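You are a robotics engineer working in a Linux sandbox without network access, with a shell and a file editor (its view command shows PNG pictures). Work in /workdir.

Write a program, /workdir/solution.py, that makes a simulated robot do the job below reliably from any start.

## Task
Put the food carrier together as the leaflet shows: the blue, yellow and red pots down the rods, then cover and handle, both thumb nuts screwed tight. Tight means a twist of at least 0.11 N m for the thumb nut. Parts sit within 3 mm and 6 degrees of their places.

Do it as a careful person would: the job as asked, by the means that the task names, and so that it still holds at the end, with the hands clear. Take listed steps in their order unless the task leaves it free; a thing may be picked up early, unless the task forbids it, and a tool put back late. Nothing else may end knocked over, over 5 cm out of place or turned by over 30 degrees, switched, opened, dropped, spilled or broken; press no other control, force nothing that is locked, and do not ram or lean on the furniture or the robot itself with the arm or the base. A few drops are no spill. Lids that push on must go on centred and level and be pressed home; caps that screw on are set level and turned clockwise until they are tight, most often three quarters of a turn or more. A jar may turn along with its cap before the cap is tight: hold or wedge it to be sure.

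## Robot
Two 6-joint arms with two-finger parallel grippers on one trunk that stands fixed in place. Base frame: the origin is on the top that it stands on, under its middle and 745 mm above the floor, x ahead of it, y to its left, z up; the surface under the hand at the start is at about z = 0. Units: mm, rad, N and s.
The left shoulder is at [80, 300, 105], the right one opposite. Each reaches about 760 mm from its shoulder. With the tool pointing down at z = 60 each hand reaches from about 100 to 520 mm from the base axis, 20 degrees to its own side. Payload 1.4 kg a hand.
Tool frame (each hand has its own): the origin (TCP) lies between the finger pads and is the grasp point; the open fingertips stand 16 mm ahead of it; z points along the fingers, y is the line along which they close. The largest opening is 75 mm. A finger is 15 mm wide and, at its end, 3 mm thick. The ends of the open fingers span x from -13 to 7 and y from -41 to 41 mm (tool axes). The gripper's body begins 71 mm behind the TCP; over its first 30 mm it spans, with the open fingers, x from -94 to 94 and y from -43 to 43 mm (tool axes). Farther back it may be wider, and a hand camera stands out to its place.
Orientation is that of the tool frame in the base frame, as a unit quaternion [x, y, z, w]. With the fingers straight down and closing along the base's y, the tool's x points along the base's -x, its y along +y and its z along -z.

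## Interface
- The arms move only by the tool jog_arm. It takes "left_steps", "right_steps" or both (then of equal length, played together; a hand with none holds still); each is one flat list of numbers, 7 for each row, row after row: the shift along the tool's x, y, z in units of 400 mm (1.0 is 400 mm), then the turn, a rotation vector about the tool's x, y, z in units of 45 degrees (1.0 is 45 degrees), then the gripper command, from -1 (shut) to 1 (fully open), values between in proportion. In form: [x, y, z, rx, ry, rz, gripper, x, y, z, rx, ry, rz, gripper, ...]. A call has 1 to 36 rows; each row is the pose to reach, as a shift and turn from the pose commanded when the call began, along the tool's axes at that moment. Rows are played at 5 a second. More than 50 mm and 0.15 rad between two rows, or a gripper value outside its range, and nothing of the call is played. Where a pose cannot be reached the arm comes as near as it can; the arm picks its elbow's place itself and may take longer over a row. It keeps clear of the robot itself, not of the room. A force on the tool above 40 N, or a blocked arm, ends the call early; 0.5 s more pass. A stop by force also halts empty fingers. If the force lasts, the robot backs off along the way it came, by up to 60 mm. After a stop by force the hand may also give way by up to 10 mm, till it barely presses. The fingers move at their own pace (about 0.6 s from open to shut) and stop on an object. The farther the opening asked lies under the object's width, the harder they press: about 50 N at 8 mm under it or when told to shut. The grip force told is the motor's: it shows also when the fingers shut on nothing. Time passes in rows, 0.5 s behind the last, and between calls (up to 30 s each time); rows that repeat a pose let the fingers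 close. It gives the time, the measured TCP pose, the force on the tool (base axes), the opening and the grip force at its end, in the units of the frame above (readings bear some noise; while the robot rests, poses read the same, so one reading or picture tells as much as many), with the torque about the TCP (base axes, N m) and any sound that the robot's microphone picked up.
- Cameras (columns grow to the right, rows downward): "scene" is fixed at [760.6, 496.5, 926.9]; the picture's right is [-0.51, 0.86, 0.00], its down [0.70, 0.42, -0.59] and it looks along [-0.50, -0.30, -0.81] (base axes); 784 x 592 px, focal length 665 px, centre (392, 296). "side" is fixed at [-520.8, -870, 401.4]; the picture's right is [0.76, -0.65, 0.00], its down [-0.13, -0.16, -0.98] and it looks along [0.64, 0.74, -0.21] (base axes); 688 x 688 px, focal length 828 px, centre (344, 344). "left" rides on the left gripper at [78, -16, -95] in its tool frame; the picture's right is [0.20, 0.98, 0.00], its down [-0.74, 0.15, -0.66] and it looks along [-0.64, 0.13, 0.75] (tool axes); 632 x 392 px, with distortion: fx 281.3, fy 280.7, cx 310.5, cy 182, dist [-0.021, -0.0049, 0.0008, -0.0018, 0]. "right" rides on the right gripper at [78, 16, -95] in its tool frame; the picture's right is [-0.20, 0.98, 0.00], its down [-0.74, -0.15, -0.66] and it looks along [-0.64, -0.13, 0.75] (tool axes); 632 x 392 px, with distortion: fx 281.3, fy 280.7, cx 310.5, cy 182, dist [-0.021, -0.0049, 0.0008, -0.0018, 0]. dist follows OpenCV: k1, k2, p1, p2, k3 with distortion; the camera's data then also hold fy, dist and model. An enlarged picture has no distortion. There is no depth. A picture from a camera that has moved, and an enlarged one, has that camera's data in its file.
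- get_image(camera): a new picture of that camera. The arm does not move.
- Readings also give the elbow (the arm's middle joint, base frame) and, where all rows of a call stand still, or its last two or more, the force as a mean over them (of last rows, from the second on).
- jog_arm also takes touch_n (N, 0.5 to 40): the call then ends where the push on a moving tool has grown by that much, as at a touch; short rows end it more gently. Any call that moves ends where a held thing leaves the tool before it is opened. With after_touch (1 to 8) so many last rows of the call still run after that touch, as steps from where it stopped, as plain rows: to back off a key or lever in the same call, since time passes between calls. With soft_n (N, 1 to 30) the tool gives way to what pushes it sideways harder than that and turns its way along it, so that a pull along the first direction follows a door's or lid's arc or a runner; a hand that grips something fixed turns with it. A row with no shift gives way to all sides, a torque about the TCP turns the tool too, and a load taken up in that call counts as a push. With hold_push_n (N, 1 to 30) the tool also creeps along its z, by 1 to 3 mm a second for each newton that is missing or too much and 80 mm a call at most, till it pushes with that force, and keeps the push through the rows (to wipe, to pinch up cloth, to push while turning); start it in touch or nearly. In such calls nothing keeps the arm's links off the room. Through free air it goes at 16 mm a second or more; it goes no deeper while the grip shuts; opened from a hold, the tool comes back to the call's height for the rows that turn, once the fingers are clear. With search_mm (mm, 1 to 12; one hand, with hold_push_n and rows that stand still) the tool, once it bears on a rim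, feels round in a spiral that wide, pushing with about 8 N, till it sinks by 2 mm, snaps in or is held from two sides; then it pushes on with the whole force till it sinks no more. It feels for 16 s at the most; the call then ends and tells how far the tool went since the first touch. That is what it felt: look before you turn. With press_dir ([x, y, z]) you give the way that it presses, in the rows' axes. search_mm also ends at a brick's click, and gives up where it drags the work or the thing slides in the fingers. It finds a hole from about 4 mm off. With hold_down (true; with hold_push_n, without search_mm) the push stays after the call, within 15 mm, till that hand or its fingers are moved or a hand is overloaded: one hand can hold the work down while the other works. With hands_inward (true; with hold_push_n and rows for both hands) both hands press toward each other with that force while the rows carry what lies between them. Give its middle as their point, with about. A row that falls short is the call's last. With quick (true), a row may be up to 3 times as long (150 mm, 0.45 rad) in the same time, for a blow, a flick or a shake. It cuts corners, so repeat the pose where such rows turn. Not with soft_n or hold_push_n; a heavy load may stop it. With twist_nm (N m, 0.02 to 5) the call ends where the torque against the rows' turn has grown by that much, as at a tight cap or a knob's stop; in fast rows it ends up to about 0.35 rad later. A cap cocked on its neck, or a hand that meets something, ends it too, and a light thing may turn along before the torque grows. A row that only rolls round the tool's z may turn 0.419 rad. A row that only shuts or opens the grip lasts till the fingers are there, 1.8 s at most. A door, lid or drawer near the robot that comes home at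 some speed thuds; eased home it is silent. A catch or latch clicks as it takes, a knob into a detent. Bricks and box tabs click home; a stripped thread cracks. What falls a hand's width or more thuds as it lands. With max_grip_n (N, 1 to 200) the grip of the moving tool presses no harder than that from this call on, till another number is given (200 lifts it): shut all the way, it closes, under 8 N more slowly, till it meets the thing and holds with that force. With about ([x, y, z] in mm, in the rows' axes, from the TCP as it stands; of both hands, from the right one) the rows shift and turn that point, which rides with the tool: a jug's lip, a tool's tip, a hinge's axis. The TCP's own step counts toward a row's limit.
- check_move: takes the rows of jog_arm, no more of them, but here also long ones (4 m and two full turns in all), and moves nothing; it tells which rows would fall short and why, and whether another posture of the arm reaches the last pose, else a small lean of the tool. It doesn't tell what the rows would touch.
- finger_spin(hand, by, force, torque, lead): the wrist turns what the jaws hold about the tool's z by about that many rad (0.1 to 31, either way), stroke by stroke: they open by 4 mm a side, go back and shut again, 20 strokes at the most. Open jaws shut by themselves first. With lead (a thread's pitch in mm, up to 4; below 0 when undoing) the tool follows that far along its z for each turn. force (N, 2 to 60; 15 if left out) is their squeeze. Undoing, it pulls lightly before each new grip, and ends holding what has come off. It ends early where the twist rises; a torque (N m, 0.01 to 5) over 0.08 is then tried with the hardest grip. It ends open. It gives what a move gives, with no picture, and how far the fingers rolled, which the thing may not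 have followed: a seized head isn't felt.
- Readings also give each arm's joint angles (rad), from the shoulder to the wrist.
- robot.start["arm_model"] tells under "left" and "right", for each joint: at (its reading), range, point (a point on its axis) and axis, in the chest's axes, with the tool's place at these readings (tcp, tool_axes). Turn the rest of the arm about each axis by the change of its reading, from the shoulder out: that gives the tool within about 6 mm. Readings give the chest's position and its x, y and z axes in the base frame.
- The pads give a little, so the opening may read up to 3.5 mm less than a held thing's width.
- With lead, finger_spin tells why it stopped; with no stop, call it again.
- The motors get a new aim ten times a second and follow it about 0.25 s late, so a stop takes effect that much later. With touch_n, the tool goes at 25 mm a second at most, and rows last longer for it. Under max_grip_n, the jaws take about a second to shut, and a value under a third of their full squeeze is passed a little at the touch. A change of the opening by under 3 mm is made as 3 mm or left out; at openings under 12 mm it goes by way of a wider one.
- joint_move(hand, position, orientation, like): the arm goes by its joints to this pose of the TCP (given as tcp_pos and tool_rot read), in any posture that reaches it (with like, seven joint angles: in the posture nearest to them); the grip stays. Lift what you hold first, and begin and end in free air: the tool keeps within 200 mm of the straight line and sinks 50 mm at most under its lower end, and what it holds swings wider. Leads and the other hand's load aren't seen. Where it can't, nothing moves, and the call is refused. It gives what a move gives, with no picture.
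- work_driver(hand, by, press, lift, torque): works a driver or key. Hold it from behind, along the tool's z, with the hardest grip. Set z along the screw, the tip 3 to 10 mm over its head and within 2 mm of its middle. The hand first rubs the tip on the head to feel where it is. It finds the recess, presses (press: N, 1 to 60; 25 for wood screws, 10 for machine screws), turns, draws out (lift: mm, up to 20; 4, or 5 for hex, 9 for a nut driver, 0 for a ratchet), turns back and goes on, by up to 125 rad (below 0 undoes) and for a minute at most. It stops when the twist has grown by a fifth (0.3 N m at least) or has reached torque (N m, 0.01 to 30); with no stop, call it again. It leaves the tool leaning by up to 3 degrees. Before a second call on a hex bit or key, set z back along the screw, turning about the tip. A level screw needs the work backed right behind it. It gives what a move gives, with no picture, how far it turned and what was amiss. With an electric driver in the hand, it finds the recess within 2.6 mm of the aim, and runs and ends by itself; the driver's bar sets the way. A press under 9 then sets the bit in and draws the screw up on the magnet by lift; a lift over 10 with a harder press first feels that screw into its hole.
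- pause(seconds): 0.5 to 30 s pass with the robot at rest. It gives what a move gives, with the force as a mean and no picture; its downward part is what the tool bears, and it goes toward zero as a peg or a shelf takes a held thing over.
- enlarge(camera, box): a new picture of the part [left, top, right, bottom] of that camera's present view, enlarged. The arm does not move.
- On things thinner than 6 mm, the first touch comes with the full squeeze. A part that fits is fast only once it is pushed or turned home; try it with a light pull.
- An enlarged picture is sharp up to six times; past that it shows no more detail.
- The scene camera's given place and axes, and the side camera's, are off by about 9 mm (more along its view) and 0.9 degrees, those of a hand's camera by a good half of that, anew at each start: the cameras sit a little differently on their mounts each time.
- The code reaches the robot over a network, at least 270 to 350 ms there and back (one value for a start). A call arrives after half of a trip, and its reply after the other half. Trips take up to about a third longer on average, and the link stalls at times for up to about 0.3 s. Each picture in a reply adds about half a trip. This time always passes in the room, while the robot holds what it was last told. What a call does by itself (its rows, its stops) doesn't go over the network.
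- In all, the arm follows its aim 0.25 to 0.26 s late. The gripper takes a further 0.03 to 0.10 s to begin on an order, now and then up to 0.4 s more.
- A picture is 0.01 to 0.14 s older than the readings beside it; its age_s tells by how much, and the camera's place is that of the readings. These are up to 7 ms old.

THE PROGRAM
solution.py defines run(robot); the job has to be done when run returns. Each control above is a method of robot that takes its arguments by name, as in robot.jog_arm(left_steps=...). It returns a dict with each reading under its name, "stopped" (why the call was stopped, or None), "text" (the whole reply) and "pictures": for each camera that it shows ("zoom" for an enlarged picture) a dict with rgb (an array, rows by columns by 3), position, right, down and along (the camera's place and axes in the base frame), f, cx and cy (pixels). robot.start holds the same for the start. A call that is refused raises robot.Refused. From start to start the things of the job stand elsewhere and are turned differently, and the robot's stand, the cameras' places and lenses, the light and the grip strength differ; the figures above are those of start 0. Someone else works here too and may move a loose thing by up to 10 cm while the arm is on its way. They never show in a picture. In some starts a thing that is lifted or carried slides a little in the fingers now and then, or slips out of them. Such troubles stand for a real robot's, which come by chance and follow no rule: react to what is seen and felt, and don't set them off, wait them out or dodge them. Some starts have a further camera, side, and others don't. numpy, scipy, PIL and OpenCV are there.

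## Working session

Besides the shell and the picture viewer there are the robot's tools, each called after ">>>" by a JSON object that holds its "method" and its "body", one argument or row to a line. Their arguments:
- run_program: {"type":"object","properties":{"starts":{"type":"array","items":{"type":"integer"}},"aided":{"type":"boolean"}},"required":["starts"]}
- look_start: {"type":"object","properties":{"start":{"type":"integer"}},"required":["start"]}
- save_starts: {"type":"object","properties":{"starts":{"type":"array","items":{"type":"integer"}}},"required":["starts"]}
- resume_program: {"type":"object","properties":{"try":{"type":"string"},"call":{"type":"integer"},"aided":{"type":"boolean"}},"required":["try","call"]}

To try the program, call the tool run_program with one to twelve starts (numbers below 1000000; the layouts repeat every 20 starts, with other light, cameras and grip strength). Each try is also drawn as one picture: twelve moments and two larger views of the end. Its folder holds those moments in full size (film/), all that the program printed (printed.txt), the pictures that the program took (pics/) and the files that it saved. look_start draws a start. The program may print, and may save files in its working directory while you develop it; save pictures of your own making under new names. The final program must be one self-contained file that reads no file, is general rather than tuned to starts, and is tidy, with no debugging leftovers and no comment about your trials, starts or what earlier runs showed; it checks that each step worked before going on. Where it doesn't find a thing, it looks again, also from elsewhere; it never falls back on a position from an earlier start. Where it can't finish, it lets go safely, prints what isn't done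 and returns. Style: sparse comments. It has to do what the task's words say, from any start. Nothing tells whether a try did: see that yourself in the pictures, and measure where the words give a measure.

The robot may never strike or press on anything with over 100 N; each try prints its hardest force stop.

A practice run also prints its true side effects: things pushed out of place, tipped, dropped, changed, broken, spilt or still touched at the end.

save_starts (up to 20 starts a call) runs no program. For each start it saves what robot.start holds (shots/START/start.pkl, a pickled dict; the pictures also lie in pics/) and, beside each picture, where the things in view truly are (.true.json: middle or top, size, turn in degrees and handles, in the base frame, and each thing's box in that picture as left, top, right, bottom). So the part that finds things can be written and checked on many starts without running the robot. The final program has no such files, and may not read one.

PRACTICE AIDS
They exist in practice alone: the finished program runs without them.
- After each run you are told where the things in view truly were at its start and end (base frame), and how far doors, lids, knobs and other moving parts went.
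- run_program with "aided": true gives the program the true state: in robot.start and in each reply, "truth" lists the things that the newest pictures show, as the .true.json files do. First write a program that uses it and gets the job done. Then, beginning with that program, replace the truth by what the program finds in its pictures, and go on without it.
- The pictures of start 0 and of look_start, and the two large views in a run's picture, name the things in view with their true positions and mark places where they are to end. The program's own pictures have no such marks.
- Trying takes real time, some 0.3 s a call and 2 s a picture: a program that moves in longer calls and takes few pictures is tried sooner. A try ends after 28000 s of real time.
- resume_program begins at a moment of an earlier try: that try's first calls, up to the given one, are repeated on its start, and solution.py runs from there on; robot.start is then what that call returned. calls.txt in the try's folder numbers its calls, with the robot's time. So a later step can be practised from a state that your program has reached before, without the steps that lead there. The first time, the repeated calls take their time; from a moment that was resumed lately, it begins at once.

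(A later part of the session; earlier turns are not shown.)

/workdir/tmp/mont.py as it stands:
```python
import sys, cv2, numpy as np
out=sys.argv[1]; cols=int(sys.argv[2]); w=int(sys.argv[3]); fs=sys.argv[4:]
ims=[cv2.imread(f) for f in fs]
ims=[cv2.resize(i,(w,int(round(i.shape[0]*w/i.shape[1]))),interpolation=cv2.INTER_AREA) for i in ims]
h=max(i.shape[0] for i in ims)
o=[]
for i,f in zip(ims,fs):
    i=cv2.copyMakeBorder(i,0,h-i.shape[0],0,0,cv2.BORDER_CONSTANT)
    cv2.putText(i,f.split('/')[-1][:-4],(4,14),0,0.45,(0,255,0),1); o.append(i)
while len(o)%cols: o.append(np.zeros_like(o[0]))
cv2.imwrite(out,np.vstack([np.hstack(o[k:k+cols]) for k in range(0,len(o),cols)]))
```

>>> {"method": "run_program", "body": {
  "starts": [1,2,3,4]
}}

```text
start 1: the program ran to its end; ended at 1387 s after 720 calls; force stops 0; side effects: tiffin nut0 is still touched; picture: runs/023_start1/film.png
truly, at the start (base frame, mm): carrier frame middle [389.0, 165.0, 76.0], turned -72.0 degrees; blue enamel pot middle [320.0, -83.0, 27.0], turned 0.0 degrees; yellow enamel pot middle [305.0, 605.0, 27.0], turned 2.0 degrees; red enamel pot middle [310.0, 455.0, 27.0], turned 2.0 degrees; enamel cover middle [320.0, -233.0, 20.0], turned 0.0 degrees; carrying handle middle [443.0, 535.0, 32.0], turned -88.0 degrees; thumb nut middle [452.0, -98.0, 13.0], turned -90.0 degrees; thumb nut middle [452.0, -178.0, 13.0], turned -90.0 degrees; cover tray middle [355.0, -158.0, 6.0], turned -90.0 degrees; food carrier leaflet middle [609.0, 262.0, 133.0], turned -91.0 degrees; pot tray middle [343.0, 532.0, 6.0], turned -88.0 degrees; pane tray middle [200.0, -153.0, -149.0], turned -90.0 degrees
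truly, at the end (base frame, mm): carrier frame middle [389.0, 157.0, 76.0], turned -82.0 degrees; blue enamel pot middle [389.0, 157.0, 28.0], turned -82.0 degrees; yellow enamel pot middle [389.0, 157.0, 68.0], turned -82.0 degrees; red enamel pot middle [388.0, 157.0, 108.0], turned -82.0 degrees; enamel cover middle [387.0, 157.0, 138.0], turned 98.0 degrees; carrying handle middle [388.0, 157.0, 164.0], turned 98.0 degrees; thumb nut middle [398.0, 86.0, 151.0], turned 174.0 degrees; thumb nut middle [379.0, 228.0, 150.0], turned 17.0 degrees; cover tray middle [355.0, -158.0, 6.0], turned -90.0 degrees; food carrier leaflet middle [609.0, 262.0, 133.0], turned -91.0 degrees; pot tray middle [343.0, 532.0, 6.0], turned -88.0 degrees; pane tray middle [200.0, -153.0, -149.0], turned -90.0 degrees; balcony door left sash middle [289.0, 791.0, 362.0], slid to 0.0 (shut 0.0, open 600.0)
truly, parts that move: balcony door left sash slides from 0 (shut) to 600 (open) mm: 0 at the start, 0 to 0 on the way, 0 at the end
95 of 95 None twist -0.030 lag 0.2 height 1.94 F [ 0.6  3.2 -0.2] gap 23.0 frame (387.9 160.0 0.4 yaw 102.5 tilt 0.5) handle (0.1 3.9 136.6 yaw -177.6 tilt 0.8) feet [137.55 135.61]
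 1320   see second thumb nut right #1044 q 0.79 s 1.1 sh 1.00 d [-1.29 -0.53 -0.02] 0.3 (402.2 88.5 143.7 yaw 102.2 tilt 0.4)
 1320   see handle right #1045 q 0.68 s 1.3 sh 0.68 d [-0.59 -0.62 -0.46] 0.7 (381.8 158.0 136.6 yaw -74.7 tilt 1.0)
 1320   miss cover right #1046 q 0.56 s 2.3 share 0.67
 1331 turn right 94 of 95 None twist 0.012 lag 0.8 height 1.77 F [-1.3 -4.7 -0.1] gap 23.4 frame (387.2 159.6 0.4 yaw 102.5 tilt 0.6) handle (-0.2 4.2 136.3 yaw -177.3 tilt 1.0) feet [137.5  135.11]
 1338   see second thumb nut right #1047 q 0.78 s 1.5 sh 1.00 d [-0.47  1.57  0.1 ] 0.5 (402.2 89.7 143.8 yaw 102.4 tilt 0.1)
 1338   see handle right #1048 q 0.63 s 2.7 sh 0.66 d [-2.08 -1.56  0.19] 0.8 (380.0 157.9 136.7 yaw -74.1 tilt 1.0)
 1338   miss cover right #1049 q 0.56 s 2.3 share 0.64
 1348 turn right 95 of 95 None twist 0.041 lag 0.0 height 1.57 F [-0.9 -2.5  0.2] gap 23.0 frame (386.3 159.8 0.4 yaw 103.1 tilt 0.4) handle (-0.7 5.6 136.4 yaw -177.1 tilt 0.8) feet [137.43 135.34]
 1354   see second thumb nut right #1050 q 0.79 s 1.7 sh 1.00 d [-1.69 -1.28 -0.17] 0.4 (401.0 88.5 143.4 yaw 102.7 tilt 0.3)
 1354   see handle right #1051 q 0.61 s 1.4 sh 0.55 d [ 0.98 -0.29  0.17] 0.2 (379.9 157.1 136.8 yaw -74.3 tilt 0.9)
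 1354   miss cover right #1052 q 0.56 s 2.2 share 0.66
 1362 turn right 94 of 95 None twist 0.049 lag 0.3 height 1.29 F [-1.8 -2.1  0. ] gap 23.0 frame (385.8 159.1 0.4 yaw 102.5 tilt 0.5) handle (-0.8 4.9 136.4 yaw -176.8 tilt 0.8) feet [137.42 135.47]
 1369   see second thumb nut right #1053 q 0.79 s 1.7 sh 0.90 d [ 2.14 -0.72 -0.13] 0.4 (402.7 88.0 143.0 yaw 102.8 tilt 0.1)
 1369   see handle right #1054 q 0.68 s 2.5 sh 0.66 d [-0.76  0.32 -0.26] 1.3 (380.5 156.9 136.6 yaw -75.2 tilt 0.9)
 1369   miss cover right #1055 q 0.60 s 2.5 share 0.63
 1376 turn right 33 of 33 None twist 0.008 lag 0.1 height 1.20 F [-1.1 -1.4 -1.4] gap 23.4 frame (386.5 158.9 0.3 yaw 102.6 tilt 0.2) handle (-0.6 5.8 136.3 yaw -177.8 tilt 0.9) feet [137.44 135.16]
 1381   see second thumb nut right #1056 q 0.76 s 2.6 sh 0.84 d [ 3.15 -0.26  0.05] 0.8 (405.2 88.3 143.0 yaw 103.0 tilt 0.6)
 1381   see handle right #1057 q 0.66 s 3.8 sh 0.69 d [-2.33  0.67  0.09] 0.9 (380.5 157.3 136.8 yaw -75.6 tilt 0.9)
 1381   miss cover right #1058 q 0.58 s 3.2 share 0.67
 1387 CHECKPOINT down1 call 720

start 2: the program ran to its end; ended at 1333 s after 670 calls; force stops 0; side effects: tiffin nut1 is still touched; picture: runs/023_start2/film.png
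truly, at the start (base frame, mm): carrier frame middle [389.0, 120.0, 76.0], turned -177.0 degrees; blue enamel pot middle [317.0, -117.0, 27.0], turned 1.0 degrees; yellow enamel pot middle [308.0, 553.0, 27.0], turned 2.0 degrees; red enamel pot middle [313.0, 403.0, 27.0], turned 2.0 degrees; enamel cover middle [319.0, -267.0, 20.0], turned 1.0 degrees; carrying handle middle [445.0, 482.0, 32.0], turned -88.0 degrees; thumb nut middle [449.0, -130.0, 13.0], turned -89.0 degrees; thumb nut middle [450.0, -210.0, 13.0], turned -89.0 degrees; cover tray middle [353.0, -192.0, 6.0], turned -89.0 degrees; pot tray middle [345.0, 479.0, 6.0], turned -88.0 degrees; food carrier leaflet middle [611.0, 113.0, 133.0], turned -90.0 degrees; airlock tray middle [505.0, 127.0, -277.0], turned -90.0 degrees
truly, at the end (base frame, mm): carrier frame middle [388.0, 120.0, 76.0], turned -179.0 degrees; blue enamel pot middle [388.0, 119.0, 28.0], turned 0.0 degrees; yellow enamel pot middle [388.0, 121.0, 68.0], turned 1.0 degrees; red enamel pot middle [388.0, 120.0, 108.0], turned 1.0 degrees; enamel cover middle [388.0, 119.0, 138.0], turned 1.0 degrees; carrying handle middle [388.0, 121.0, 164.0], turned -179.0 degrees; thumb nut middle [460.0, 121.0, 151.0], turned -100.0 degrees; thumb nut middle [316.0, 119.0, 149.0], turned 108.0 degrees; food carrier leaflet middle [611.0, 113.0, 133.0], turned -90.0 degrees; cover tray middle [353.0, -192.0, 6.0], turned -89.0 degrees; pot tray middle [345.0, 479.0, 6.0], turned -88.0 degrees
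truly, parts that move: balcony door left sash slides from 0 (shut) to 600 (open) mm: 0 at the start, 0 to 0 on the way, 0 at the end
6 136.37]
 1257   see second thumb nut left #845 q 0.74 s 0.8 sh 1.00 d [-0.15  0.08  0.39] 0.3 (313.4 112.7 144.1 yaw 2.5 tilt 0.9)
 1257   see handle left #846 q 0.67 s 0.4 sh 0.41 d [0.24 0.05 0.04] 0.1 (387.0 117.7 137.6 yaw 2.1 tilt 0.4)
 1257   see cover left #847 q 0.66 s 1.6 sh 0.50 d [ 0.97  0.18 -0.31] 0.4 (384.9 115.2 124.0 yaw 2.2 tilt 0.1)
 1267 turn left 130 of 130 None twist -0.016 lag 0.0 height 2.32 F [1.8 0.2 0.4] gap 23.9 frame (385.5 116.3 0.7 yaw 2.2 tilt 0.2) handle (1.4 1.8 136.8 yaw -0.1 tilt 0.4) feet [137.23 136.38]
 1275   see second thumb nut left #848 q 0.76 s 1.7 sh 1.00 d [-1.64  0.11  0.23] 0.3 (312.5 113.3 143.6 yaw 2.1 tilt 0.8)
 1275   see handle left #849 q 0.66 s 1.1 sh 0.43 d [ 0.24 -0.58 -0.13] 0.7 (386.3 117.6 137.5 yaw 1.4 tilt 0.5)
 1275   see cover left #850 q 0.68 s 1.7 sh 0.48 d [ 0.94  0.25 -0.51] 0.5 (384.3 115.1 124.0 yaw 1.5 tilt 0.1)
 1287 turn left 130 of 130 None twist -0.010 lag 0.5 height 2.00 F [ 0.  -0.1  0.8] gap 23.6 frame (384.9 116.3 0.7 yaw 1.5 tilt 0.2) handle (1.4 1.8 136.8 yaw -0.1 tilt 0.4) feet [137.28 136.35]
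 1295   see second thumb nut left #851 q 0.79 s 1.2 sh 1.00 d [-0.96  0.41  0.32] 0.2 (312.2 114.1 143.2 yaw 1.4 tilt 0.8)
 1295   miss handle left #852 q 0.58 s 4.5 share 0.37
 1295   see cover left #853 q 0.65 s 1.5 sh 0.51 d [ 0.82 -0.19 -0.45] 0.5 (383.9 115.1 124.0 yaw 0.9 tilt 0.1)
 1305 turn left 129 of 130 None twist -0.015 lag 0.6 height 1.68 F [ 2.4 -0.5  2.5] gap 23.6 frame (384.6 116.2 0.7 yaw 0.9 tilt 0.2) handle (1.4 1.8 136.8 yaw -0.0 tilt 0.4) feet [137.28 136.36]
 1313   see second thumb nut left #854 q 0.77 s 0.9 sh 1.00 d [-0.81 -0.51  0.3 ] 0.1 (311.9 114.1 142.9 yaw 1.0 tilt 0.7)
 1313   see handle left #855 q 0.68 s 0.6 sh 0.42 d [-0.05 -0.32 -0.11] 0.4 (385.5 117.2 137.6 yaw 0.7 tilt 0.7)
 1313   see cover left #856 q 0.67 s 1.1 sh 0.49 d [ 0.7   0.17 -0.32] 0.3 (383.6 114.7 124.0 yaw 0.7 tilt 0.2)
 1323 turn left 129 of 130 None twist 0.075 lag 0.6 height 1.33 F [-1.1  0.1  0.9] gap 23.6 frame (384.3 116.1 0.8 yaw 0.7 tilt 0.3) handle (1.3 1.8 136.8 yaw -0.0 tilt 0.5) feet [137.19 136.37]
 1331   see second thumb nut left #857 q 0.76 s 0.9 sh 1.00 d [-0.56 -0.43  0.2 ] 0.3 (311.8 114.0 142.6 yaw 0.8 tilt 0.8)
 1331   see handle left #858 q 0.62 s 3.5 sh 0.37 d [ 3.16  1.83 -0.72] 0.9 (387.3 118.4 137.4 yaw 0.0 tilt 0.4)
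 1331   see cover left #859 q 0.63 s 1.1 sh 0.53 d [ 0.6   0.12 -0.4 ] 0.2 (383.8 114.8 123.9 yaw 0.6 tilt 0.1)
 1333 CHECKPOINT down1 call 670

start 3: the program crashed; ended at 1136 s after 597 calls; force stops 0; side effects: none; picture: runs/023_start3/film.png
truly, at the start (base frame, mm): carrier frame middle [400.0, 175.0, 76.0], turned 80.0 degrees; blue enamel pot middle [320.0, -133.0, 27.0], turned 0.0 degrees; yellow enamel pot middle [320.0, 537.0, 27.0], turned 0.0 degrees; red enamel pot middle [320.0, 387.0, 27.0], turned 0.0 degrees; enamel cover middle [320.0, -283.0, 20.0], turned 0.0 degrees; carrying handle middle [455.0, 462.0, 32.0], turned -90.0 degrees; thumb nut middle [452.0, -148.0, 13.0], turned -90.0 degrees; thumb nut middle [452.0, -228.0, 13.0], turned -90.0 degrees; cover tray middle [355.0, -208.0, 6.0], turned -90.0 degrees; pot tray middle [355.0, 462.0, 6.0], turned -90.0 degrees; grooved pillar middle [296.0, -313.0, -110.0], turned -90.0 degrees; food carrier leaflet middle [605.0, 127.0, 133.0], turned -90.0 degrees; grooved pillar middle [232.0, -313.0, -110.0], turned -90.0 degrees; linen tray middle [505.0, -203.0, -157.0], turned -90.0 degrees; grooved pillar middle [168.0, -313.0, -110.0], turned -90.0 degrees; pane tray middle [200.0, -203.0, -149.0], turned -90.0 degrees
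truly, at the end (base frame, mm): carrier frame middle [400.0, 174.0, 76.0], turned 80.0 degrees; blue enamel pot middle [400.0, 173.0, 28.0], turned 79.0 degrees; yellow enamel pot middle [401.0, 175.0, 68.0], turned -100.0 degrees; red enamel pot middle [399.0, 174.0, 108.0], turned -100.0 degrees; enamel cover middle [399.0, 173.0, 138.0], turned 80.0 degrees; carrying handle middle [424.0, 173.0, 161.0], turned -81.0 degrees; thumb nut middle [413.0, 245.0, 155.0], turned -112.0 degrees; thumb nut middle [473.0, -118.0, 13.0], turned 111.0 degrees; pot tray middle [355.0, 462.0, 6.0], turned -90.0 degrees; cover tray middle [355.0, -208.0, 6.0], turned -90.0 degrees; grooved pillar middle [296.0, -313.0, -110.0], turned -90.0 degrees; grooved pillar middle [232.0, -313.0, -110.0], turned -90.0 degrees; grooved pillar middle [168.0, -313.0, -110.0], turned -90.0 degrees; balcony door left sash middle [289.0, 741.0, 362.0], slid to 0.0 (shut 0.0, open 600.0); grooved pillar middle [104.0, -313.0, -110.0], turned -90.0 degrees; food carrier leaflet middle [605.0, 127.0, 133.0], turned -90.0 degrees
truly, parts that move: balcony door left sash slides from 0 (shut) to 600 (open) mm: 0 at the start, 0 to 0 on the way, 0 at the end
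41   see second thumb nut right #842 q 0.81 s 0.5 sh 1.00 d [-0.5  -0.23  0.56] 0.0 (455.5 -227.1 7.4 yaw 0.0 tilt 0.0)
  741 GRASP second thumb nut 4 right [-6.81  1.82 19.4 ] pitch 40 0.1s
  748   see second thumb nut right #843 q 0.82 s 0.7 sh 1.00 d [-0.69 -0.12  0.11] 0.1 (455.2 -227.1 7.5 yaw 0.0 tilt 0.0)
  751   see second thumb nut right #844 q 0.82 s 1.4 sh 1.00 d [-0.7  -0.18 -0.51] 0.1 (455.1 -227.2 7.5 yaw 0.0 tilt 0.0)
  754   see second thumb nut right #845 q 0.80 s 1.0 sh 1.00 d [ 0.26 -0.03 -0.47] 0.1 (455.3 -227.2 7.3 yaw 0.0 tilt 0.0)
  760   see second thumb nut right #846 q 0.74 s 0.8 sh 0.62 d [-1.71  0.54  0.67] 1.5 (452.0 -227.3 36.9 yaw -0.2 tilt 1.9)
  763 !! stopped in row 6 (right hand): the held thing left the tool; the commanded pose is now the measured one | gap 0.0 F [0.4, -0.5, -0.5] M [0.02, -0.03, -0.01] | right joints allow a turn about the tool's z of: [1.745, -2.443] / stopped in row 6 (right hand): the held thing left the tool; the commanded pose is now the measured one
second thumb nut: the right arm was stopped in row 6 (right hand): the held thing left the tool; the commanded pose is now the measured one
  763 TROUBLE <run_path>.Stopped: the right arm was stopped in row 6 (right hand): the held thing left the tool; the commanded pose is now the measured one
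second thumb nut: cannot find the second thumb nut
  839 TROUBLE <run_path>.Trouble: cannot find the second thumb nut
second thumb nut: cannot find the second thumb nut
  913 TROUBLE <run_path>.Trouble: cannot find the second thumb nut
second thumb nut: cannot find the second thumb nut
  984 TROUBLE <run_path>.Trouble: cannot find the second thumb nut
second thumb nut: cannot find the second thumb nut
 1058 TROUBLE <run_path>.Trouble: cannot find the second thumb nut
second thumb nut: cannot find the second thumb nut
 1131 TROUBLE <run_path>.Trouble: cannot find the second thumb nut
Traceback (most recent call last):
  File "solution.py", line 1696, in run
    stack_up(cell)
    ~~~~~~~~^^^^^^
  File "solution.py", line 1582, in stack_up
    mount(cell, nut, arms)
    ~~~~~^^^^^^^^^^^^^^^^^
  File "solution.py", line 1459, in mount
    raise Trouble(f"the {part.name} is not in its place")
<run_path>.Trouble: the second thumb nut is not in its place

start 4: the program crashed; ended at 97 s after 37 calls; force stops 0; side effects: none; picture: runs/023_start4/film.png
truly, at the start (base frame, mm): carrier frame middle [394.0, 165.0, 76.0], turned -116.0 degrees; blue enamel pot middle [318.0, -89.0, 27.0], turned -1.0 degrees; yellow enamel pot middle [320.0, 587.0, 27.0], turned 0.0 degrees; red enamel pot middle [320.0, 437.0, 27.0], turned 0.0 degrees; enamel cover middle [317.0, -239.0, 20.0], turned -1.0 degrees; carrying handle middle [455.0, 512.0, 32.0], turned -90.0 degrees; thumb nut middle [450.0, -105.0, 13.0], turned -91.0 degrees; thumb nut middle [449.0, -185.0, 13.0], turned -91.0 degrees; cover tray middle [353.0, -164.0, 6.0], turned -91.0 degrees; pot tray middle [355.0, 512.0, 6.0], turned -90.0 degrees; grooved pillar middle [296.0, -263.0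, -110.0], turned -90.0 degrees; grooved pillar middle [232.0, -263.0, -110.0], turned -90.0 degrees; folded teal t-shirt middle [506.0, -148.0, -127.0], turned -89.0 degrees; folded teal t-shirt middle [505.0, -156.0, -148.0], turned -91.0 degrees; grooved pillar middle [168.0, -263.0, -110.0], turned -90.0 degrees; linen tray middle [505.0, -153.0, -157.0], turned -90.0 degrees
truly, at the end (base frame, mm): carrier frame middle [394.0, 165.0, 76.0], turned -116.0 degrees; blue enamel pot middle [318.0, -89.0, 27.0], turned -1.0 degrees; yellow enamel pot middle [320.0, 587.0, 27.0], turned 0.0 degrees; red enamel pot middle [320.0, 437.0, 27.0], turned 0.0 degrees; enamel cover middle [317.0, -239.0, 20.0], turned -1.0 degrees; carrying handle middle [455.0, 512.0, 32.0], turned -90.0 degrees; thumb nut middle [450.0, -105.0, 13.0], turned -91.0 degrees; thumb nut middle [449.0, -185.0, 13.0], turned -91.0 degrees; pot tray middle [355.0, 512.0, 6.0], turned -90.0 degrees; cover tray middle [353.0, -164.0, 6.0], turned -91.0 degrees; grooved pillar middle [296.0, -263.0, -110.0], turned -90.0 degrees; grooved pillar middle [232.0, -263.0, -110.0], turned -90.0 degrees; grooved pillar middle [168.0, -263.0, -110.0], turned -90.0 degrees; food carrier leaflet middle [607.0, 172.0, 133.0], turned -89.0 degrees; grooved pillar middle [104.0, -263.0, -110.0], turned -90.0 degrees; balcony door left sash middle [289.0, 791.0, 362.0], slid to 0.0 (shut 0.0, open 600.0)
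truly, parts that move: balcony door left sash slides from 0 (shut) to 600 (open) mm: 0 at the start, 0 to 0 on the way, 0 at the end
   13   see cover scene #0 q 0.85 s 1.7 sh 1.00 d [ -7.07  -5.67 -11.67] 0.4 (289.9 -244.8 4.4 yaw -1.0 tilt 0.0)
   13   see handle scene #1 q 0.77 s 0.8 sh 1.00 d [ 5.32 -0.63 -2.58] 0.4 (433.3 506.5 4.9 yaw 89.7 tilt 0.0)
   13   colour red pot [1.   0.68 0.22] 74.0
   13   see red pot scene #2 q 0.84 s 0.7 sh 1.00 d [ 2.04 -0.81 -4.  ] 0.2 (298.7 583.2 4.6 yaw -0.3 tilt 0.0)
   13   see frame scene #3 q 0.79 s 1.2 sh 1.00 d [ 2.7   1.12 -6.2 ] 0.2 (369.6 161.1 -0.0 yaw 63.7 tilt 0.0)
   13   colour red pot [1.   0.48 0.24] 67.5
   13   colour blue pot [1.   1.02 1.35] 27.0
   13   see blue pot scene #4 q 0.84 s 0.6 sh 1.00 d [ 4.83  2.75 -1.18] 0.2 (293.5 -92.4 4.8 yaw -1.0 tilt 0.0)
   13   see first thumb nut scene #5 q 0.82 s 1.2 sh 1.00 d [5.05 3.68 6.75] 0.1 (426.2 -108.4 5.9 yaw 0.0 tilt 0.0)
   13   see second thumb nut scene #6 q 0.82 s 1.0 sh 1.00 d [2.27 2.01 5.26] 0.1 (425.1 -187.6 5.7 yaw 0.0 tilt 0.0)
   25   colour blue pot [1.   0.88 0.92] 51.0
   34   colour red pot [1.   0.53 0.32] 120.0
   34   colour yellow pot [1.   0.74 0.25] 77.5
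   34   colour red pot [1.   0.51 0.3 ] 118.5
   53   colour red pot [1.   0.61 0.34] 122.5
   53   colour red pot [1.   0.64 0.4 ] 144.0
   64   colour yellow pot [1.   0.73 0.31] 106.5
   76   colour yellow pot [1.   0.73 0.53] 127.5
Traceback (most recent call last):
  File "solution.py", line 1696, in run
    stack_up(cell)
    ~~~~~~~~^^^^^^
  File "solution.py", line 1576, in stack_up
    survey(cell, cell.parts)
    ~~~~~~^^^^^^^^^^^^^^^^^^
  File "solution.py", line 1171, in survey
    raise Trouble("cannot find the " + ", ".join(p.name for p in wanted if not p.known))
<run_path>.Trouble: cannot find the yellow pot
```

```bash
cd /workdir && for s in 1 2 3; do echo "== $s"; grep -E "GRASP|release|rests|!!|TROUBLE|swing|LONG|SOUND" runs/023_start$s/printed.txt | cut -c1-130 | head -42; done
```

```text
== 1
   46 GRASP blue pot 4 left [ -5.14 -59.    37.13] pitch 40 0.3s
   52 GRASP blue pot 4 left [ -5.14 -59.    37.13] pitch 40 0.1s
  120 release blue pot (-0.5 0.2 7.1 yaw 179.8 tilt 0.3)
  126 rests blue pot (0.2 -0.8 6.2 yaw -179.7 tilt 0.1) frame (394.9 166.5 0.3 yaw 108.1 tilt 0.1)
  126 GRASP yellow pot 4 left [ -4.59 -59.    37.55] pitch 35 0.2s
  140 GRASP yellow pot 4 left [ -4.59 -59.    37.55] pitch 35 0.2s
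  235 release yellow pot (0.3 -1.3 47.2 yaw -179.8 tilt 0.4)
  241 rests yellow pot (-0.1 -1.1 46.2 yaw 179.9 tilt 0.3) frame (393.7 166.8 0.3 yaw 108.2 tilt 0.3)
  241 GRASP red pot 4 left [ 17.   -56.6   38.25] pitch 25 0.2s
  255 GRASP red pot 4 left [ 17.   -56.6   38.25] pitch 25 0.1s
  313 release red pot (-1.0 -0.2 86.4 yaw 179.9 tilt 0.4)
  318 rests red pot (-0.9 -0.5 86.1 yaw -179.9 tilt 0.1) frame (393.7 166.8 0.6 yaw 108.2 tilt 0.1)
  318 GRASP cover 4 left [-0.78  4.43 28.36] pitch 40 0.1s
  330 GRASP cover 4 left [-0.78  4.43 28.36] pitch 40 0.0s
  383 release cover (-0.3 -0.6 123.4 yaw -0.0 tilt 0.1)
  387 rests cover (-0.6 -0.9 123.3 yaw -0.1 tilt 0.2) frame (393.2 167.3 0.2 yaw 108.2 tilt 0.2)
  387 GRASP handle 4 left [-1.93  0.   47.5 ] pitch 40 0.1s
  400 GRASP handle 4 left [-1.93  0.   47.5 ] pitch 40 0.1s
  458 release handle (0.5 0.1 137.5 yaw -179.8 tilt 0.3)
  462 rests handle (0.1 -0.2 137.3 yaw -179.8 tilt 0.2) frame (393.3 167.4 0.1 yaw 108.1 tilt 0.0)
  462 GRASP first thumb nut 4 left [-3.99  6.9  18.97] pitch 45 0.1s
  474 GRASP first thumb nut 4 left [-3.99  6.9  18.97] pitch 45 0.0s
  491 !! stopped in row 8 (left hand): the held thing left the tool; the commanded pose is now the measured one | gap 0.0 F [-0.2,
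  491 TROUBLE <run_path>.Stopped: the left arm was stopped in row 8 (left hand): the held thing left the tool; the commanded pose 
  503 GRASP first thumb nut 4 left [-3.99  6.9  18.97] pitch 45 0.1s
  510 GRASP first thumb nut 4 left [-5.64  5.64 18.97] pitch 45 0.0s
  584 release first thumb nut (72.0 0.8 147.8 yaw -135.1 tilt 0.1)
  588 rests first thumb nut (72.1 0.2 147.2 yaw -132.6 tilt 0.7) frame (393.6 167.9 0.2 yaw 108.0 tilt 0.1)
  588 GRASP second thumb nut 4 right [-7.7  -2.06 18.97] pitch 45 0.2s
  600 GRASP second thumb nut 4 right [-5.64 -5.64 18.97] pitch 45 0.1s
  771 release second thumb nut (-71.2 -0.3 146.1 yaw -75.0 tilt 0.3)
  774 rests second thumb nut (-72.0 0.4 146.8 yaw -78.7 tilt 0.5) frame (394.0 167.9 0.3 yaw 107.7 tilt 0.1)
  774 swing left 29.999999999999996 [ 28.54 -76.46]
 1058 swing right 50.0 [98.31  3.31]
== 2
   24 GRASP blue pot 4 left [-3.38 59.   38.25] pitch 25 0.2s
   29 GRASP blue pot 4 left [-3.38 59.   38.25] pitch 25 0.1s
   88 release blue pot (0.1 -0.4 6.7 yaw -0.2 tilt 0.1)
   94 rests blue pot (0.1 -0.8 5.7 yaw -0.3 tilt 0.2) frame (385.0 113.9 1.3 yaw 2.9 tilt 0.2)
   94 GRASP yellow pot 4 left [-3.38 59.   38.25] pitch 25 0.2s
  108 GRASP yellow pot 4 left [-3.38 59.   38.25] pitch 25 0.2s
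  180 release yellow pot (-0.1 -0.3 45.3 yaw -0.0 tilt 0.1)
  186 rests yellow pot (0.1 0.4 46.2 yaw -0.2 tilt 0.1) frame (384.7 114.0 1.1 yaw 3.0 tilt 0.2)
  186 GRASP red pot 4 left [-3.38 59.   38.25] pitch 25 0.1s
  198 GRASP red pot 4 left [-3.38 59.   38.25] pitch 25 0.1s
  267 release red pot (-0.2 0.4 85.7 yaw 0.1 tilt 0.1)
  272 rests red pot (-0.3 0.1 86.2 yaw 0.0 tilt 0.1) frame (384.7 115.4 0.9 yaw 3.0 tilt 0.2)
  272 GRASP cover 4 right [-1.54 -4.23 28.36] pitch 40 0.1s
  283 GRASP cover 4 right [-1.54 -4.23 28.36] pitch 40 0.1s
  303 !! stopped in row 4 (right hand): the held thing left the tool; the commanded pose is now the measured one | gap 0.0 F [0.5,
  303 TROUBLE <run_path>.Stopped: the right arm was stopped in row 4 (right hand): the held thing left the tool; the commanded pos
  313 GRASP cover 4 right [-2.25 -3.9  28.36] pitch 40 0.1s
  318 GRASP cover 4 right [-2.25 -3.9  28.36] pitch 40 0.1s
  381 release cover (0.4 0.4 124.9 yaw -0.0 tilt 0.3)
  386 rests cover (-0.8 -0.6 123.1 yaw 0.2 tilt 0.3) frame (385.0 115.7 0.9 yaw 3.2 tilt 0.3)
  386 GRASP handle 4 left [-1.27  0.24 47.91] pitch 25 0.2s
  401 GRASP handle 4 left [-1.27  0.24 47.91] pitch 25 0.2s
  456 release handle (0.4 -0.5 136.3 yaw 0.1 tilt 0.1)
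  461 rests handle (0.9 -0.1 136.8 yaw -0.0 tilt 0.5) frame (385.5 115.6 1.1 yaw 3.1 tilt 0.2)
  461 GRASP first thumb nut 4 left [-4.31  4.31 19.7 ] pitch 35 0.1s
  473 GRASP first thumb nut 4 left [-4.31  4.31 19.7 ] pitch 35 0.1s
  535 release first thumb nut (71.5 0.4 146.8 yaw 45.0 tilt 0.1)
  539 rests first thumb nut (71.5 0.2 146.5 yaw 45.7 tilt 0.7) frame (385.9 116.3 1.5 yaw 3.0 tilt 0.4)
  539 GRASP second thumb nut 4 right [-1.58 -5.88 19.7 ] pitch 35 0.1s
  550 GRASP second thumb nut 4 right [-5.27 -3.04 19.7 ] pitch 35 0.1s
  621 release second thumb nut (-71.6 1.4 147.3 yaw 0.1 tilt 0.5)
  626 rests second thumb nut (-71.9 0.1 146.8 yaw -4.3 tilt 0.6) frame (385.1 115.5 1.0 yaw 3.2 tilt 0.2)
  626 swing left 20.0 [ 15.51 -29.49]
 1045 swing left 25.0 [ 33.29 -96.71]
== 3
   51 GRASP blue pot 4 left [33.59 48.83 36.66] pitch 45 0.3s
   56 GRASP blue pot 4 left [33.59 48.83 36.66] pitch 45 0.1s
  137 release blue pot (-0.0 -1.0 6.7 yaw 0.2 tilt 0.1)
  144 rests blue pot (-1.9 -0.9 6.0 yaw -0.2 tilt 0.5) frame (404.6 173.4 0.0 yaw 79.1 tilt 0.7)
  144 GRASP yellow pot 4 left [ 25.53 -53.39  37.55] pitch 35 0.2s
  156 GRASP yellow pot 4 left [ 25.53 -53.39  37.55] pitch 35 0.2s
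  218 release yellow pot (-0.1 -0.7 46.3 yaw -179.9 tilt 0.1)
  224 rests yellow pot (-0.4 -0.8 46.0 yaw -179.8 tilt 0.3) frame (405.6 172.6 0.0 yaw 79.0 tilt 0.1)
  224 GRASP red pot 4 left [ 34.86 -47.77  37.93] pitch 30 0.1s
  235 GRASP red pot 4 left [ 34.86 -47.77  37.93] pitch 30 0.1s
  310 release red pot (-0.0 -0.3 86.3 yaw 180.0 tilt 0.1)
  315 rests red pot (0.1 -0.8 85.7 yaw -179.9 tilt 0.3) frame (406.4 172.7 0.4 yaw 79.1 tilt 0.2)
  315 GRASP cover 4 none 0.1s
  315 GRASP cover 2 right [-1.22  0.   29.89] pitch 10 0.1s
  327 GRASP cover 2 right [-1.22  0.   29.89] pitch 10 0.1s
  355 release cover (249.0 9.2 1.7 yaw -0.1 tilt 0.1)
  360 GRASP cover 4 left [ 0.    2.96 29.34] pitch 25 0.4s
  370 GRASP cover 4 left [ 0.    2.96 29.34] pitch 25 0.2s
  430 release cover (-0.1 0.2 123.4 yaw -0.1 tilt 0.2)
  434 rests cover (-0.8 -0.0 123.1 yaw -0.2 tilt 0.3) frame (407.3 175.4 0.7 yaw 79.3 tilt 0.3)
  434 GRASP handle 4 left [-0.26  1.26 47.91] pitch 25 0.1s
  446 GRASP handle 4 left [-0.26  1.26 47.91] pitch 25 0.1s
  511 release handle (0.2 -0.9 137.3 yaw 0.0 tilt 0.2)
  515 rests handle (-0.1 0.8 137.0 yaw 0.1 tilt 0.4) frame (406.8 176.1 0.7 yaw 79.5 tilt 0.7)
  515 GRASP first thumb nut 4 left [-6.9   3.99 18.97] pitch 45 0.1s
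  529 GRASP first thumb nut 4 left [-6.9   3.99 18.97] pitch 45 0.0s
  723 release first thumb nut (72.8 -0.8 147.2 yaw -74.6 tilt 0.3)
  727 rests first thumb nut (73.1 1.4 145.7 yaw -74.5 tilt 10.8) frame (405.2 175.6 -0.3 yaw 80.2 tilt 0.5)
  727 GRASP second thumb nut 4 right [-7.05  0.   19.4 ] pitch 40 0.1s
  741 GRASP second thumb nut 4 right [-6.81  1.82 19.4 ] pitch 40 0.1s
  763 !! stopped in row 6 (right hand): the held thing left the tool; the commanded pose is now the measured one | gap 0.0 F [0.4,
  763 TROUBLE <run_path>.Stopped: the right arm was stopped in row 6 (right hand): the held thing left the tool; the commanded pos
  839 TROUBLE <run_path>.Trouble: cannot find the second thumb nut
  913 TROUBLE <run_path>.Trouble: cannot find the second thumb nut
  984 TROUBLE <run_path>.Trouble: cannot find the second thumb nut
 1058 TROUBLE <run_path>.Trouble: cannot find the second thumb nut
 1131 TROUBLE <run_path>.Trouble: cannot find the second thumb nut
```

```bash
cd /workdir && grep -E " turn " runs/023_start1/printed.txt | sed -e 's/None //; s/gap [0-9.]* //; s/handle (/(/' | cut -c1-175 | awk 'NR%2==1'; grep -E "misfit" runs/023_start3/printed.txt | tr '\n' ';' | tr -s ' ' | cut -c1-2500
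```

```text
  491 !! stopped in row 8 (left hand): the held thing left the tool; the commanded pose is now the measured one | F [-0.2, -0.7, 0.5] M [-0.01, -0.01, -0.01] | left joints all
  820 turn left 105 of 105 twist 0.100 lag 0.3 height 5.11 F [-3.1 -2.2  0.4] frame (393.8 168.1 0.3 yaw 107.8 tilt 0.3) (0.1 0.1 137.2 yaw 179.9 tilt 0.2) feet [137.11 137.39
  852 turn left 105 of 105 twist 0.043 lag 0.1 height 4.51 F [-2.5 -1.   1.1] frame (393.8 168.5 0.2 yaw 107.7 tilt 0.3) (-0.4 0.2 137.3 yaw 179.6 tilt 0.2) feet [137.16 137.4
  884 turn left 105 of 105 twist -0.034 lag 0.2 height 4.06 F [-1.5  0.3  0.4] frame (393.7 168.7 0.2 yaw 107.7 tilt 0.3) (-0.4 0.2 137.3 yaw 179.3 tilt 0.2) feet [137.22 137.
  917 turn left 105 of 105 twist 0.040 lag 0.2 height 3.71 F [-2.  -0.1  0.3] frame (393.4 168.9 -0.0 yaw 107.3 tilt 0.2) (-0.4 1.0 137.6 yaw 179.6 tilt 0.3) feet [137.67 137.
  949 turn left 105 of 105 twist 0.021 lag 0.4 height 3.13 F [ 0.2 -1.3  0.3] frame (393.1 168.9 -0.1 yaw 107.5 tilt 0.2) (-0.4 1.1 137.7 yaw 179.3 tilt 0.3) feet [137.79 137.
  982 turn left 105 of 105 twist 0.055 lag 0.3 height 2.54 F [-1.6  1.3  0.4] frame (393.3 169.2 -0.2 yaw 107.6 tilt 0.2) (-0.3 1.3 137.8 yaw 179.2 tilt 0.4) feet [137.72 137.
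 1013 turn left 104 of 105 twist -0.039 lag 0.7 height 2.14 F [1.5 1.2 0.6] frame (393.2 169.1 -0.3 yaw 107.6 tilt 0.2) (-0.6 1.2 137.8 yaw 179.0 tilt 0.4) feet [137.87 137.77
 1045 turn left 105 of 105 twist 0.045 lag -0.1 height 1.39 F [-2.1 -2.1 -0.3] frame (393.5 170.2 -0.6 yaw 107.1 tilt 0.2) (-0.0 0.6 138.1 yaw 179.4 tilt 0.5) feet [138.31 137
 1109 turn right 95 of 95 twist -0.044 lag -0.2 height 4.99 F [0.6 1.5 0.8] frame (391.6 167.4 0.2 yaw 106.6 tilt 0.1) (0.3 -0.7 137.2 yaw 179.7 tilt 0.2) feet [137.47 136.88]
 1146 turn right 95 of 95 twist -0.017 lag -0.0 height 4.36 F [0.5 1.1 0.1] frame (390.6 166.4 0.2 yaw 104.4 tilt 0.1) (0.0 -0.8 137.2 yaw 179.4 tilt 0.3) feet [137.55 136.88]
 1178 turn right 95 of 95 twist 0.032 lag 0.6 height 3.84 F [-0.8 -4.3 -0.3] frame (389.7 164.6 0.3 yaw 103.8 tilt 0.1) (0.1 2.2 137.0 yaw -179.7 tilt 0.4) feet [137.55 136.53
 1211 turn right 94 of 95 twist 0.032 lag 0.6 height 3.35 F [ 0.4  0.9 -0.9] frame (389.6 162.9 0.3 yaw 103.3 tilt 0.2) (0.1 3.9 136.9 yaw -177.6 tilt 0.8) feet [137.66 136.13
 1244 turn right 95 of 95 twist -0.004 lag 0.0 height 2.88 F [-0.7 -0.9 -0.4] frame (389.8 163.3 0.2 yaw 103.5 tilt 0.3) (-0.6 1.8 136.9 yaw -179.4 tilt 0.5) feet [137.55 136.
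 1276 turn right 95 of 95 twist 0.001 lag 0.3 height 2.46 F [ 2.   1.3 -0.1] frame (388.6 162.1 0.3 yaw 103.0 tilt 0.2) (-0.1 2.7 136.6 yaw -179.0 tilt 0.7) feet [137.51 135.7
 1313 turn right 95 of 95 twist -0.030 lag 0.2 height 1.94 F [ 0.6  3.2 -0.2] frame (387.9 160.0 0.4 yaw 102.5 tilt 0.5) (0.1 3.9 136.6 yaw -177.6 tilt 0.8) feet [137.55 135.6
 1348 turn right 95 of 95 twist 0.041 lag 0.0 height 1.57 F [-0.9 -2.5  0.2] frame (386.3 159.8 0.4 yaw 103.1 tilt 0.4) (-0.7 5.6 136.4 yaw -177.1 tilt 0.8) feet [137.43 135.3
 1376 turn right 33 of 33 twist 0.008 lag 0.1 height 1.20 F [-1.1 -1.4 -1.4] frame (386.5 158.9 0.3 yaw 102.6 tilt 0.2) (-0.6 5.8 136.3 yaw -177.8 tilt 0.9) feet [137.44 135.1
 95 misfit 2.69 [15.78 16.81]; 99 misfit 2.25 [8.61 9.29]; 103 misfit 0.33 [5.15 5.24]; 107 misfit 0.89 [-2.42 -1.85]; 112 misfit 0.78 [13.48 13.95]; 116 misfit 3.10 [11.16 12.03]; 119 misfit 1.70 [6.8 6.59]; 123 misfit 0.40 [3.22 3.51]; 127 misfit 1.19 [-4.19 -4.51]; 194 misfit 2.51 [17.17 17.09]; 198 misfit 2.59 [10.71 10.26]; 202 misfit 2.08 [5.18 4.8 ]; 205 misfit 0.42 [4.15 4.19]; 210 misfit 1.39 [-3.54 -3.4 ]; 275 misfit 3.65 [16.49 16.16]; 279 misfit 2.19 [10.66 10.17]; 283 misfit 1.61 [5.99 5.65]; 287 misfit 1.73 [5.45 5. ]; 290 misfit 0.91 [3.66 4.12]; 294 misfit 1.54 [4.13 3.79]; 298 misfit 0.63 [4.1 3.7]; 302 misfit 1.50 [-3.5 -3.18]; 405 misfit 1.85 [ 3.55 14.03]; 410 misfit 1.93 [19.18 8.46]; 415 misfit 1.09 [4.84 4. ]; 418 misfit 0.73 [3.38 3.71]; 423 misfit 1.41 [-5.63 -5.56]; 482 misfit 1.45 [13.6 13.59]; 486 misfit 1.28 [7.79 7.29]; 490 misfit 1.28 [5.5 5.79]; 494 misfit 0.85 [2.45 2.68]; 498 misfit 0.82 [2.8 2.5]; 501 misfit 0.33 [3.28 3.44]; 506 misfit 0.79 [-6.11 -6. ]; 564 misfit 0.73 [14.97]; 568 misfit 1.45 [8.72]; 572 misfit 1.57 [5.52]; 576 misfit 2.57 [-8.34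]; 581 misfit 6.21 [11.49]; 588 misfit 2.05 [6.86]; 594 misfit 1.90 [-8.34]; 599 misfit 1.22 [14.1]; 608 misfit 1.95 [-6.55]; 615 misfit 7.17 [17.67]; 620 misfit 2.17 [7.51]; 626 misfit 0.84 [-5.85]; 632 misfit 4.63 [18.79]; 638 misfit 7.88 [-6.33]; 644 misfit 1.03 [14.03]; 650 misfit 7.24 [-6.62]; 658 misfit 5.04 [13.88]; 664 misfit 5.26 [-6.98]; 670 misfit 5.99 [15.93]; 676 misfit 1.82 [7.81]; 681 misfit 3.69 [6.2]; 686 misfit 8.56 [-6.89]; 692 misfit 0.91 [11.82]; 698 misfit 3.37 [5.31]; 704 misfit 1.04 [4.57]; 710 misfit 2.79 [3.63]; 719 misfit 0.38 [-3.16];
```

```bash
cd /workdir && awk '$1>=540 && $1<=590' runs/023_start3/printed.txt | grep -vE "see (cover|frame)" | cut -c1-150
```

```text
  541   see first thumb nut left #491 q 0.79 s 1.4 sh 1.00 d [ 0.04  0.5  -0.15] 0.2 (454.8 -148.5 7.4 yaw -0.3 tilt 0.0)
  546   see first thumb nut left #492 q 0.74 s 1.6 sh 0.79 d [-4.7   0.64 -0.57] 1.0 (450.3 -147.5 35.9 yaw -0.2 tilt 0.9)
  559   see first thumb nut left #493 q 0.71 s 0.4 sh 0.69 d [ 0.29 -0.02 -0.08] 0.1 (417.0 247.1 173.1 yaw 4.5 tilt 0.9)
  559   see handle left #494 q 0.77 s 3.2 sh 0.94 d [ 0.56 -0.22  0.14] 0.6 (404.5 175.3 137.6 yaw 79.5 tilt 0.2)
  559   miss first thumb nut scene #497 q 0.00 s 0.0 share 0.00
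  559   see handle scene #498 q 0.77 s 0.7 sh 0.67 d [ 0.24  0.57 -0.54] 0.1 (404.5 175.2 137.5 yaw 79.5 tilt 0.2)
  559   see first thumb nut right #501 q 0.61 s 1.0 sh 0.62 d [ 0.44 -0.89 -0.87] 0.2 (416.8 247.1 172.9 yaw 4.6 tilt 1.0)
  559   see handle right #502 q 0.74 s 2.4 sh 0.80 d [-3.44  0.92  0.99] 0.9 (401.4 175.9 138.0 yaw 80.4 tilt 0.2)
  564   see first thumb nut left #505 q 0.75 s 0.3 sh 0.69 d [-0.09  0.06 -0.01] 0.1 (415.7 246.7 169.4 yaw 5.1 tilt 0.7)
  564   see handle left #506 q 0.78 s 1.6 sh 0.93 d [ 2.27 -1.09 -0.32] 1.5 (404.5 175.5 137.8 yaw 78.8 tilt 0.2)
  564   miss first thumb nut scene #509 q 0.00 s 0.0 share 0.00
  564   see handle scene #510 q 0.76 s 2.4 sh 0.67 d [-0.02  0.51 -0.65] 0.5 (404.6 175.2 137.6 yaw 79.2 tilt 0.2)
  564   miss first thumb nut right #513 q 0.66 s 2.7 share 0.67
  564   see handle right #514 q 0.75 s 1.3 sh 0.80 d [-3.45  0.58  0.43] 1.0 (401.1 175.7 137.8 yaw 80.3 tilt 0.1)
  564 misfit 0.73 [14.97]
  568   see first thumb nut left #517 q 0.74 s 2.4 sh 0.66 d [ 0.29 -0.02 -0.3 ] 0.5 (416.6 246.6 163.1 yaw 5.1 tilt 1.0)
  568   see handle left #518 q 0.78 s 1.2 sh 0.95 d [ 3.37 -0.85 -0.15] 1.3 (405.3 175.4 137.6 yaw 78.8 tilt 0.2)
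  568   miss first thumb nut scene #521 q 0.00 s 0.0 share 0.00
  568   see handle scene #522 q 0.77 s 3.0 sh 0.66 d [-0.61  0.69 -0.7 ] 0.4 (404.7 175.4 137.3 yaw 79.3 tilt 0.2)
  568   miss first thumb nut right #525 q 0.65 s 1.5 share 0.68
  568   see handle right #526 q 0.77 s 1.5 sh 0.80 d [-3.59  0.2   0.46] 1.0 (401.1 175.7 137.6 yaw 80.3 tilt 0.1)
  568 misfit 1.45 [8.72]
  572   see first thumb nut left #529 q 0.74 s 2.0 sh 0.67 d [ 0.13  0.03 -0.25] 0.4 (415.9 247.8 159.4 yaw 5.4 tilt 1.0)
  572   see handle left #530 q 0.78 s 1.3 sh 0.94 d [ 2.23 -0.92 -0.29] 1.4 (404.1 175.4 137.4 yaw 78.7 tilt 0.2)
  572   miss first thumb nut scene #533 q 0.00 s 0.0 share 0.00
  572   see handle scene #534 q 0.77 s 1.7 sh 0.67 d [ 0.48  0.94 -0.94] 0.3 (404.3 175.1 137.2 yaw 79.2 tilt 0.2)
  572   miss first thumb nut right #537 q 0.66 s 1.4 share 0.69
  572   see handle right #538 q 0.76 s 1.4 sh 0.79 d [-3.4   0.46  0.4 ] 1.2 (401.0 175.7 137.6 yaw 80.4 tilt 0.1)
  572 misfit 1.57 [5.52]
  576   see first thumb nut left #541 q 0.76 s 1.6 sh 0.67 d [ 0.07  0.04 -0.18] 0.3 (414.6 246.4 156.4 yaw 5.4 tilt 0.3)
  576   see handle left #542 q 0.79 s 1.6 sh 0.94 d [ 2.31 -0.34 -0.62] 1.4 (403.9 176.1 137.2 yaw 78.9 tilt 0.2)
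  576   miss first thumb nut scene #545 q 0.00 s 0.0 share 0.00
  576   see handle scene #546 q 0.77 s 1.7 sh 0.67 d [ 0.23  0.09 -0.26] 0.3 (404.3 175.7 137.0 yaw 79.3 tilt 0.1)
  576   see first thumb nut right #549 q 0.75 s 4.0 sh 0.76 d [  2.46   2.31 -10.91] 5.9 (416.9 248.5 145.6 yaw 0.2 tilt 3.0)
  576   see handle right #550 q 0.76 s 1.7 sh 0.79 d [-3.59 -0.08  0.6 ] 1.0 (400.9 175.8 137.4 yaw 80.4 tilt 0.1)
  576 misfit 2.57 [-8.34]
  581   see first thumb nut left #553 q 0.77 s 3.9 sh 0.65 d [0.44 0.24 8.97] 8.9 (415.0 246.6 166.0 yaw 5.3 tilt 8.5)
  581   see handle left #554 q 0.78 s 1.0 sh 0.82 d [ 2.41 -0.08  0.19] 1.3 (404.2 176.1 137.5 yaw 78.9 tilt 0.1)
  581   miss first thumb nut scene #557 q 0.00 s 0.0 share 0.00
  581   see handle scene #558 q 0.77 s 2.4 sh 0.67 d [ 0.14  0.24 -0.85] 0.4 (404.2 175.7 137.2 yaw 79.3 tilt 0.1)
  581   see first thumb nut right #561 q 0.62 s 2.8 sh 0.73 d [ 2.63 -5.01 -0.43] 0.5 (417.1 241.6 165.2 yaw 5.0 tilt 8.3)
  581   see handle right #562 q 0.75 s 1.1 sh 0.81 d [-3.62  0.29  0.34] 1.3 (400.7 175.9 137.4 yaw 80.6 tilt 0.1)
  581 misfit 6.21 [11.49]
  588   see first thumb nut left #565 q 0.77 s 0.7 sh 0.67 d [-0.44  0.   -0.03] 0.3 (414.9 248.2 159.2 yaw 5.3 tilt 0.7)
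  588   see handle left #566 q 0.78 s 1.3 sh 0.93 d [ 3.19 -1.23 -0.22] 1.8 (404.5 175.2 137.3 yaw 78.5 tilt 0.2)
  588   miss first thumb nut scene #569 q 0.00 s 0.0 share 0.03
  588   see handle scene #570 q 0.77 s 2.4 sh 0.67 d [-0.17  1.07 -0.94] 0.4 (404.3 175.3 137.1 yaw 79.1 tilt 0.2)
  588   see first thumb nut right #573 q 0.68 s 2.0 sh 0.61 d [-2.81 -1.31  1.19] 6.0 (412.2 247.4 160.3 yaw 5.5 tilt 6.2)
  588   see handle right #574 q 0.74 s 1.1 sh 0.82 d [-3.8   0.38  0.22] 1.3 (400.5 175.9 137.2 yaw 80.5 tilt 0.1)
  588 misfit 2.05 [6.86]
```

```bash
cd /workdir && rm -f tmp/a.png; P=runs/023_start3; python3 tmp/mont.py tmp/a.png 2 700 $P/o538.jpg $P/o549.jpg $P/o541.jpg $P/o542.jpg
```

```text
(no output)
```

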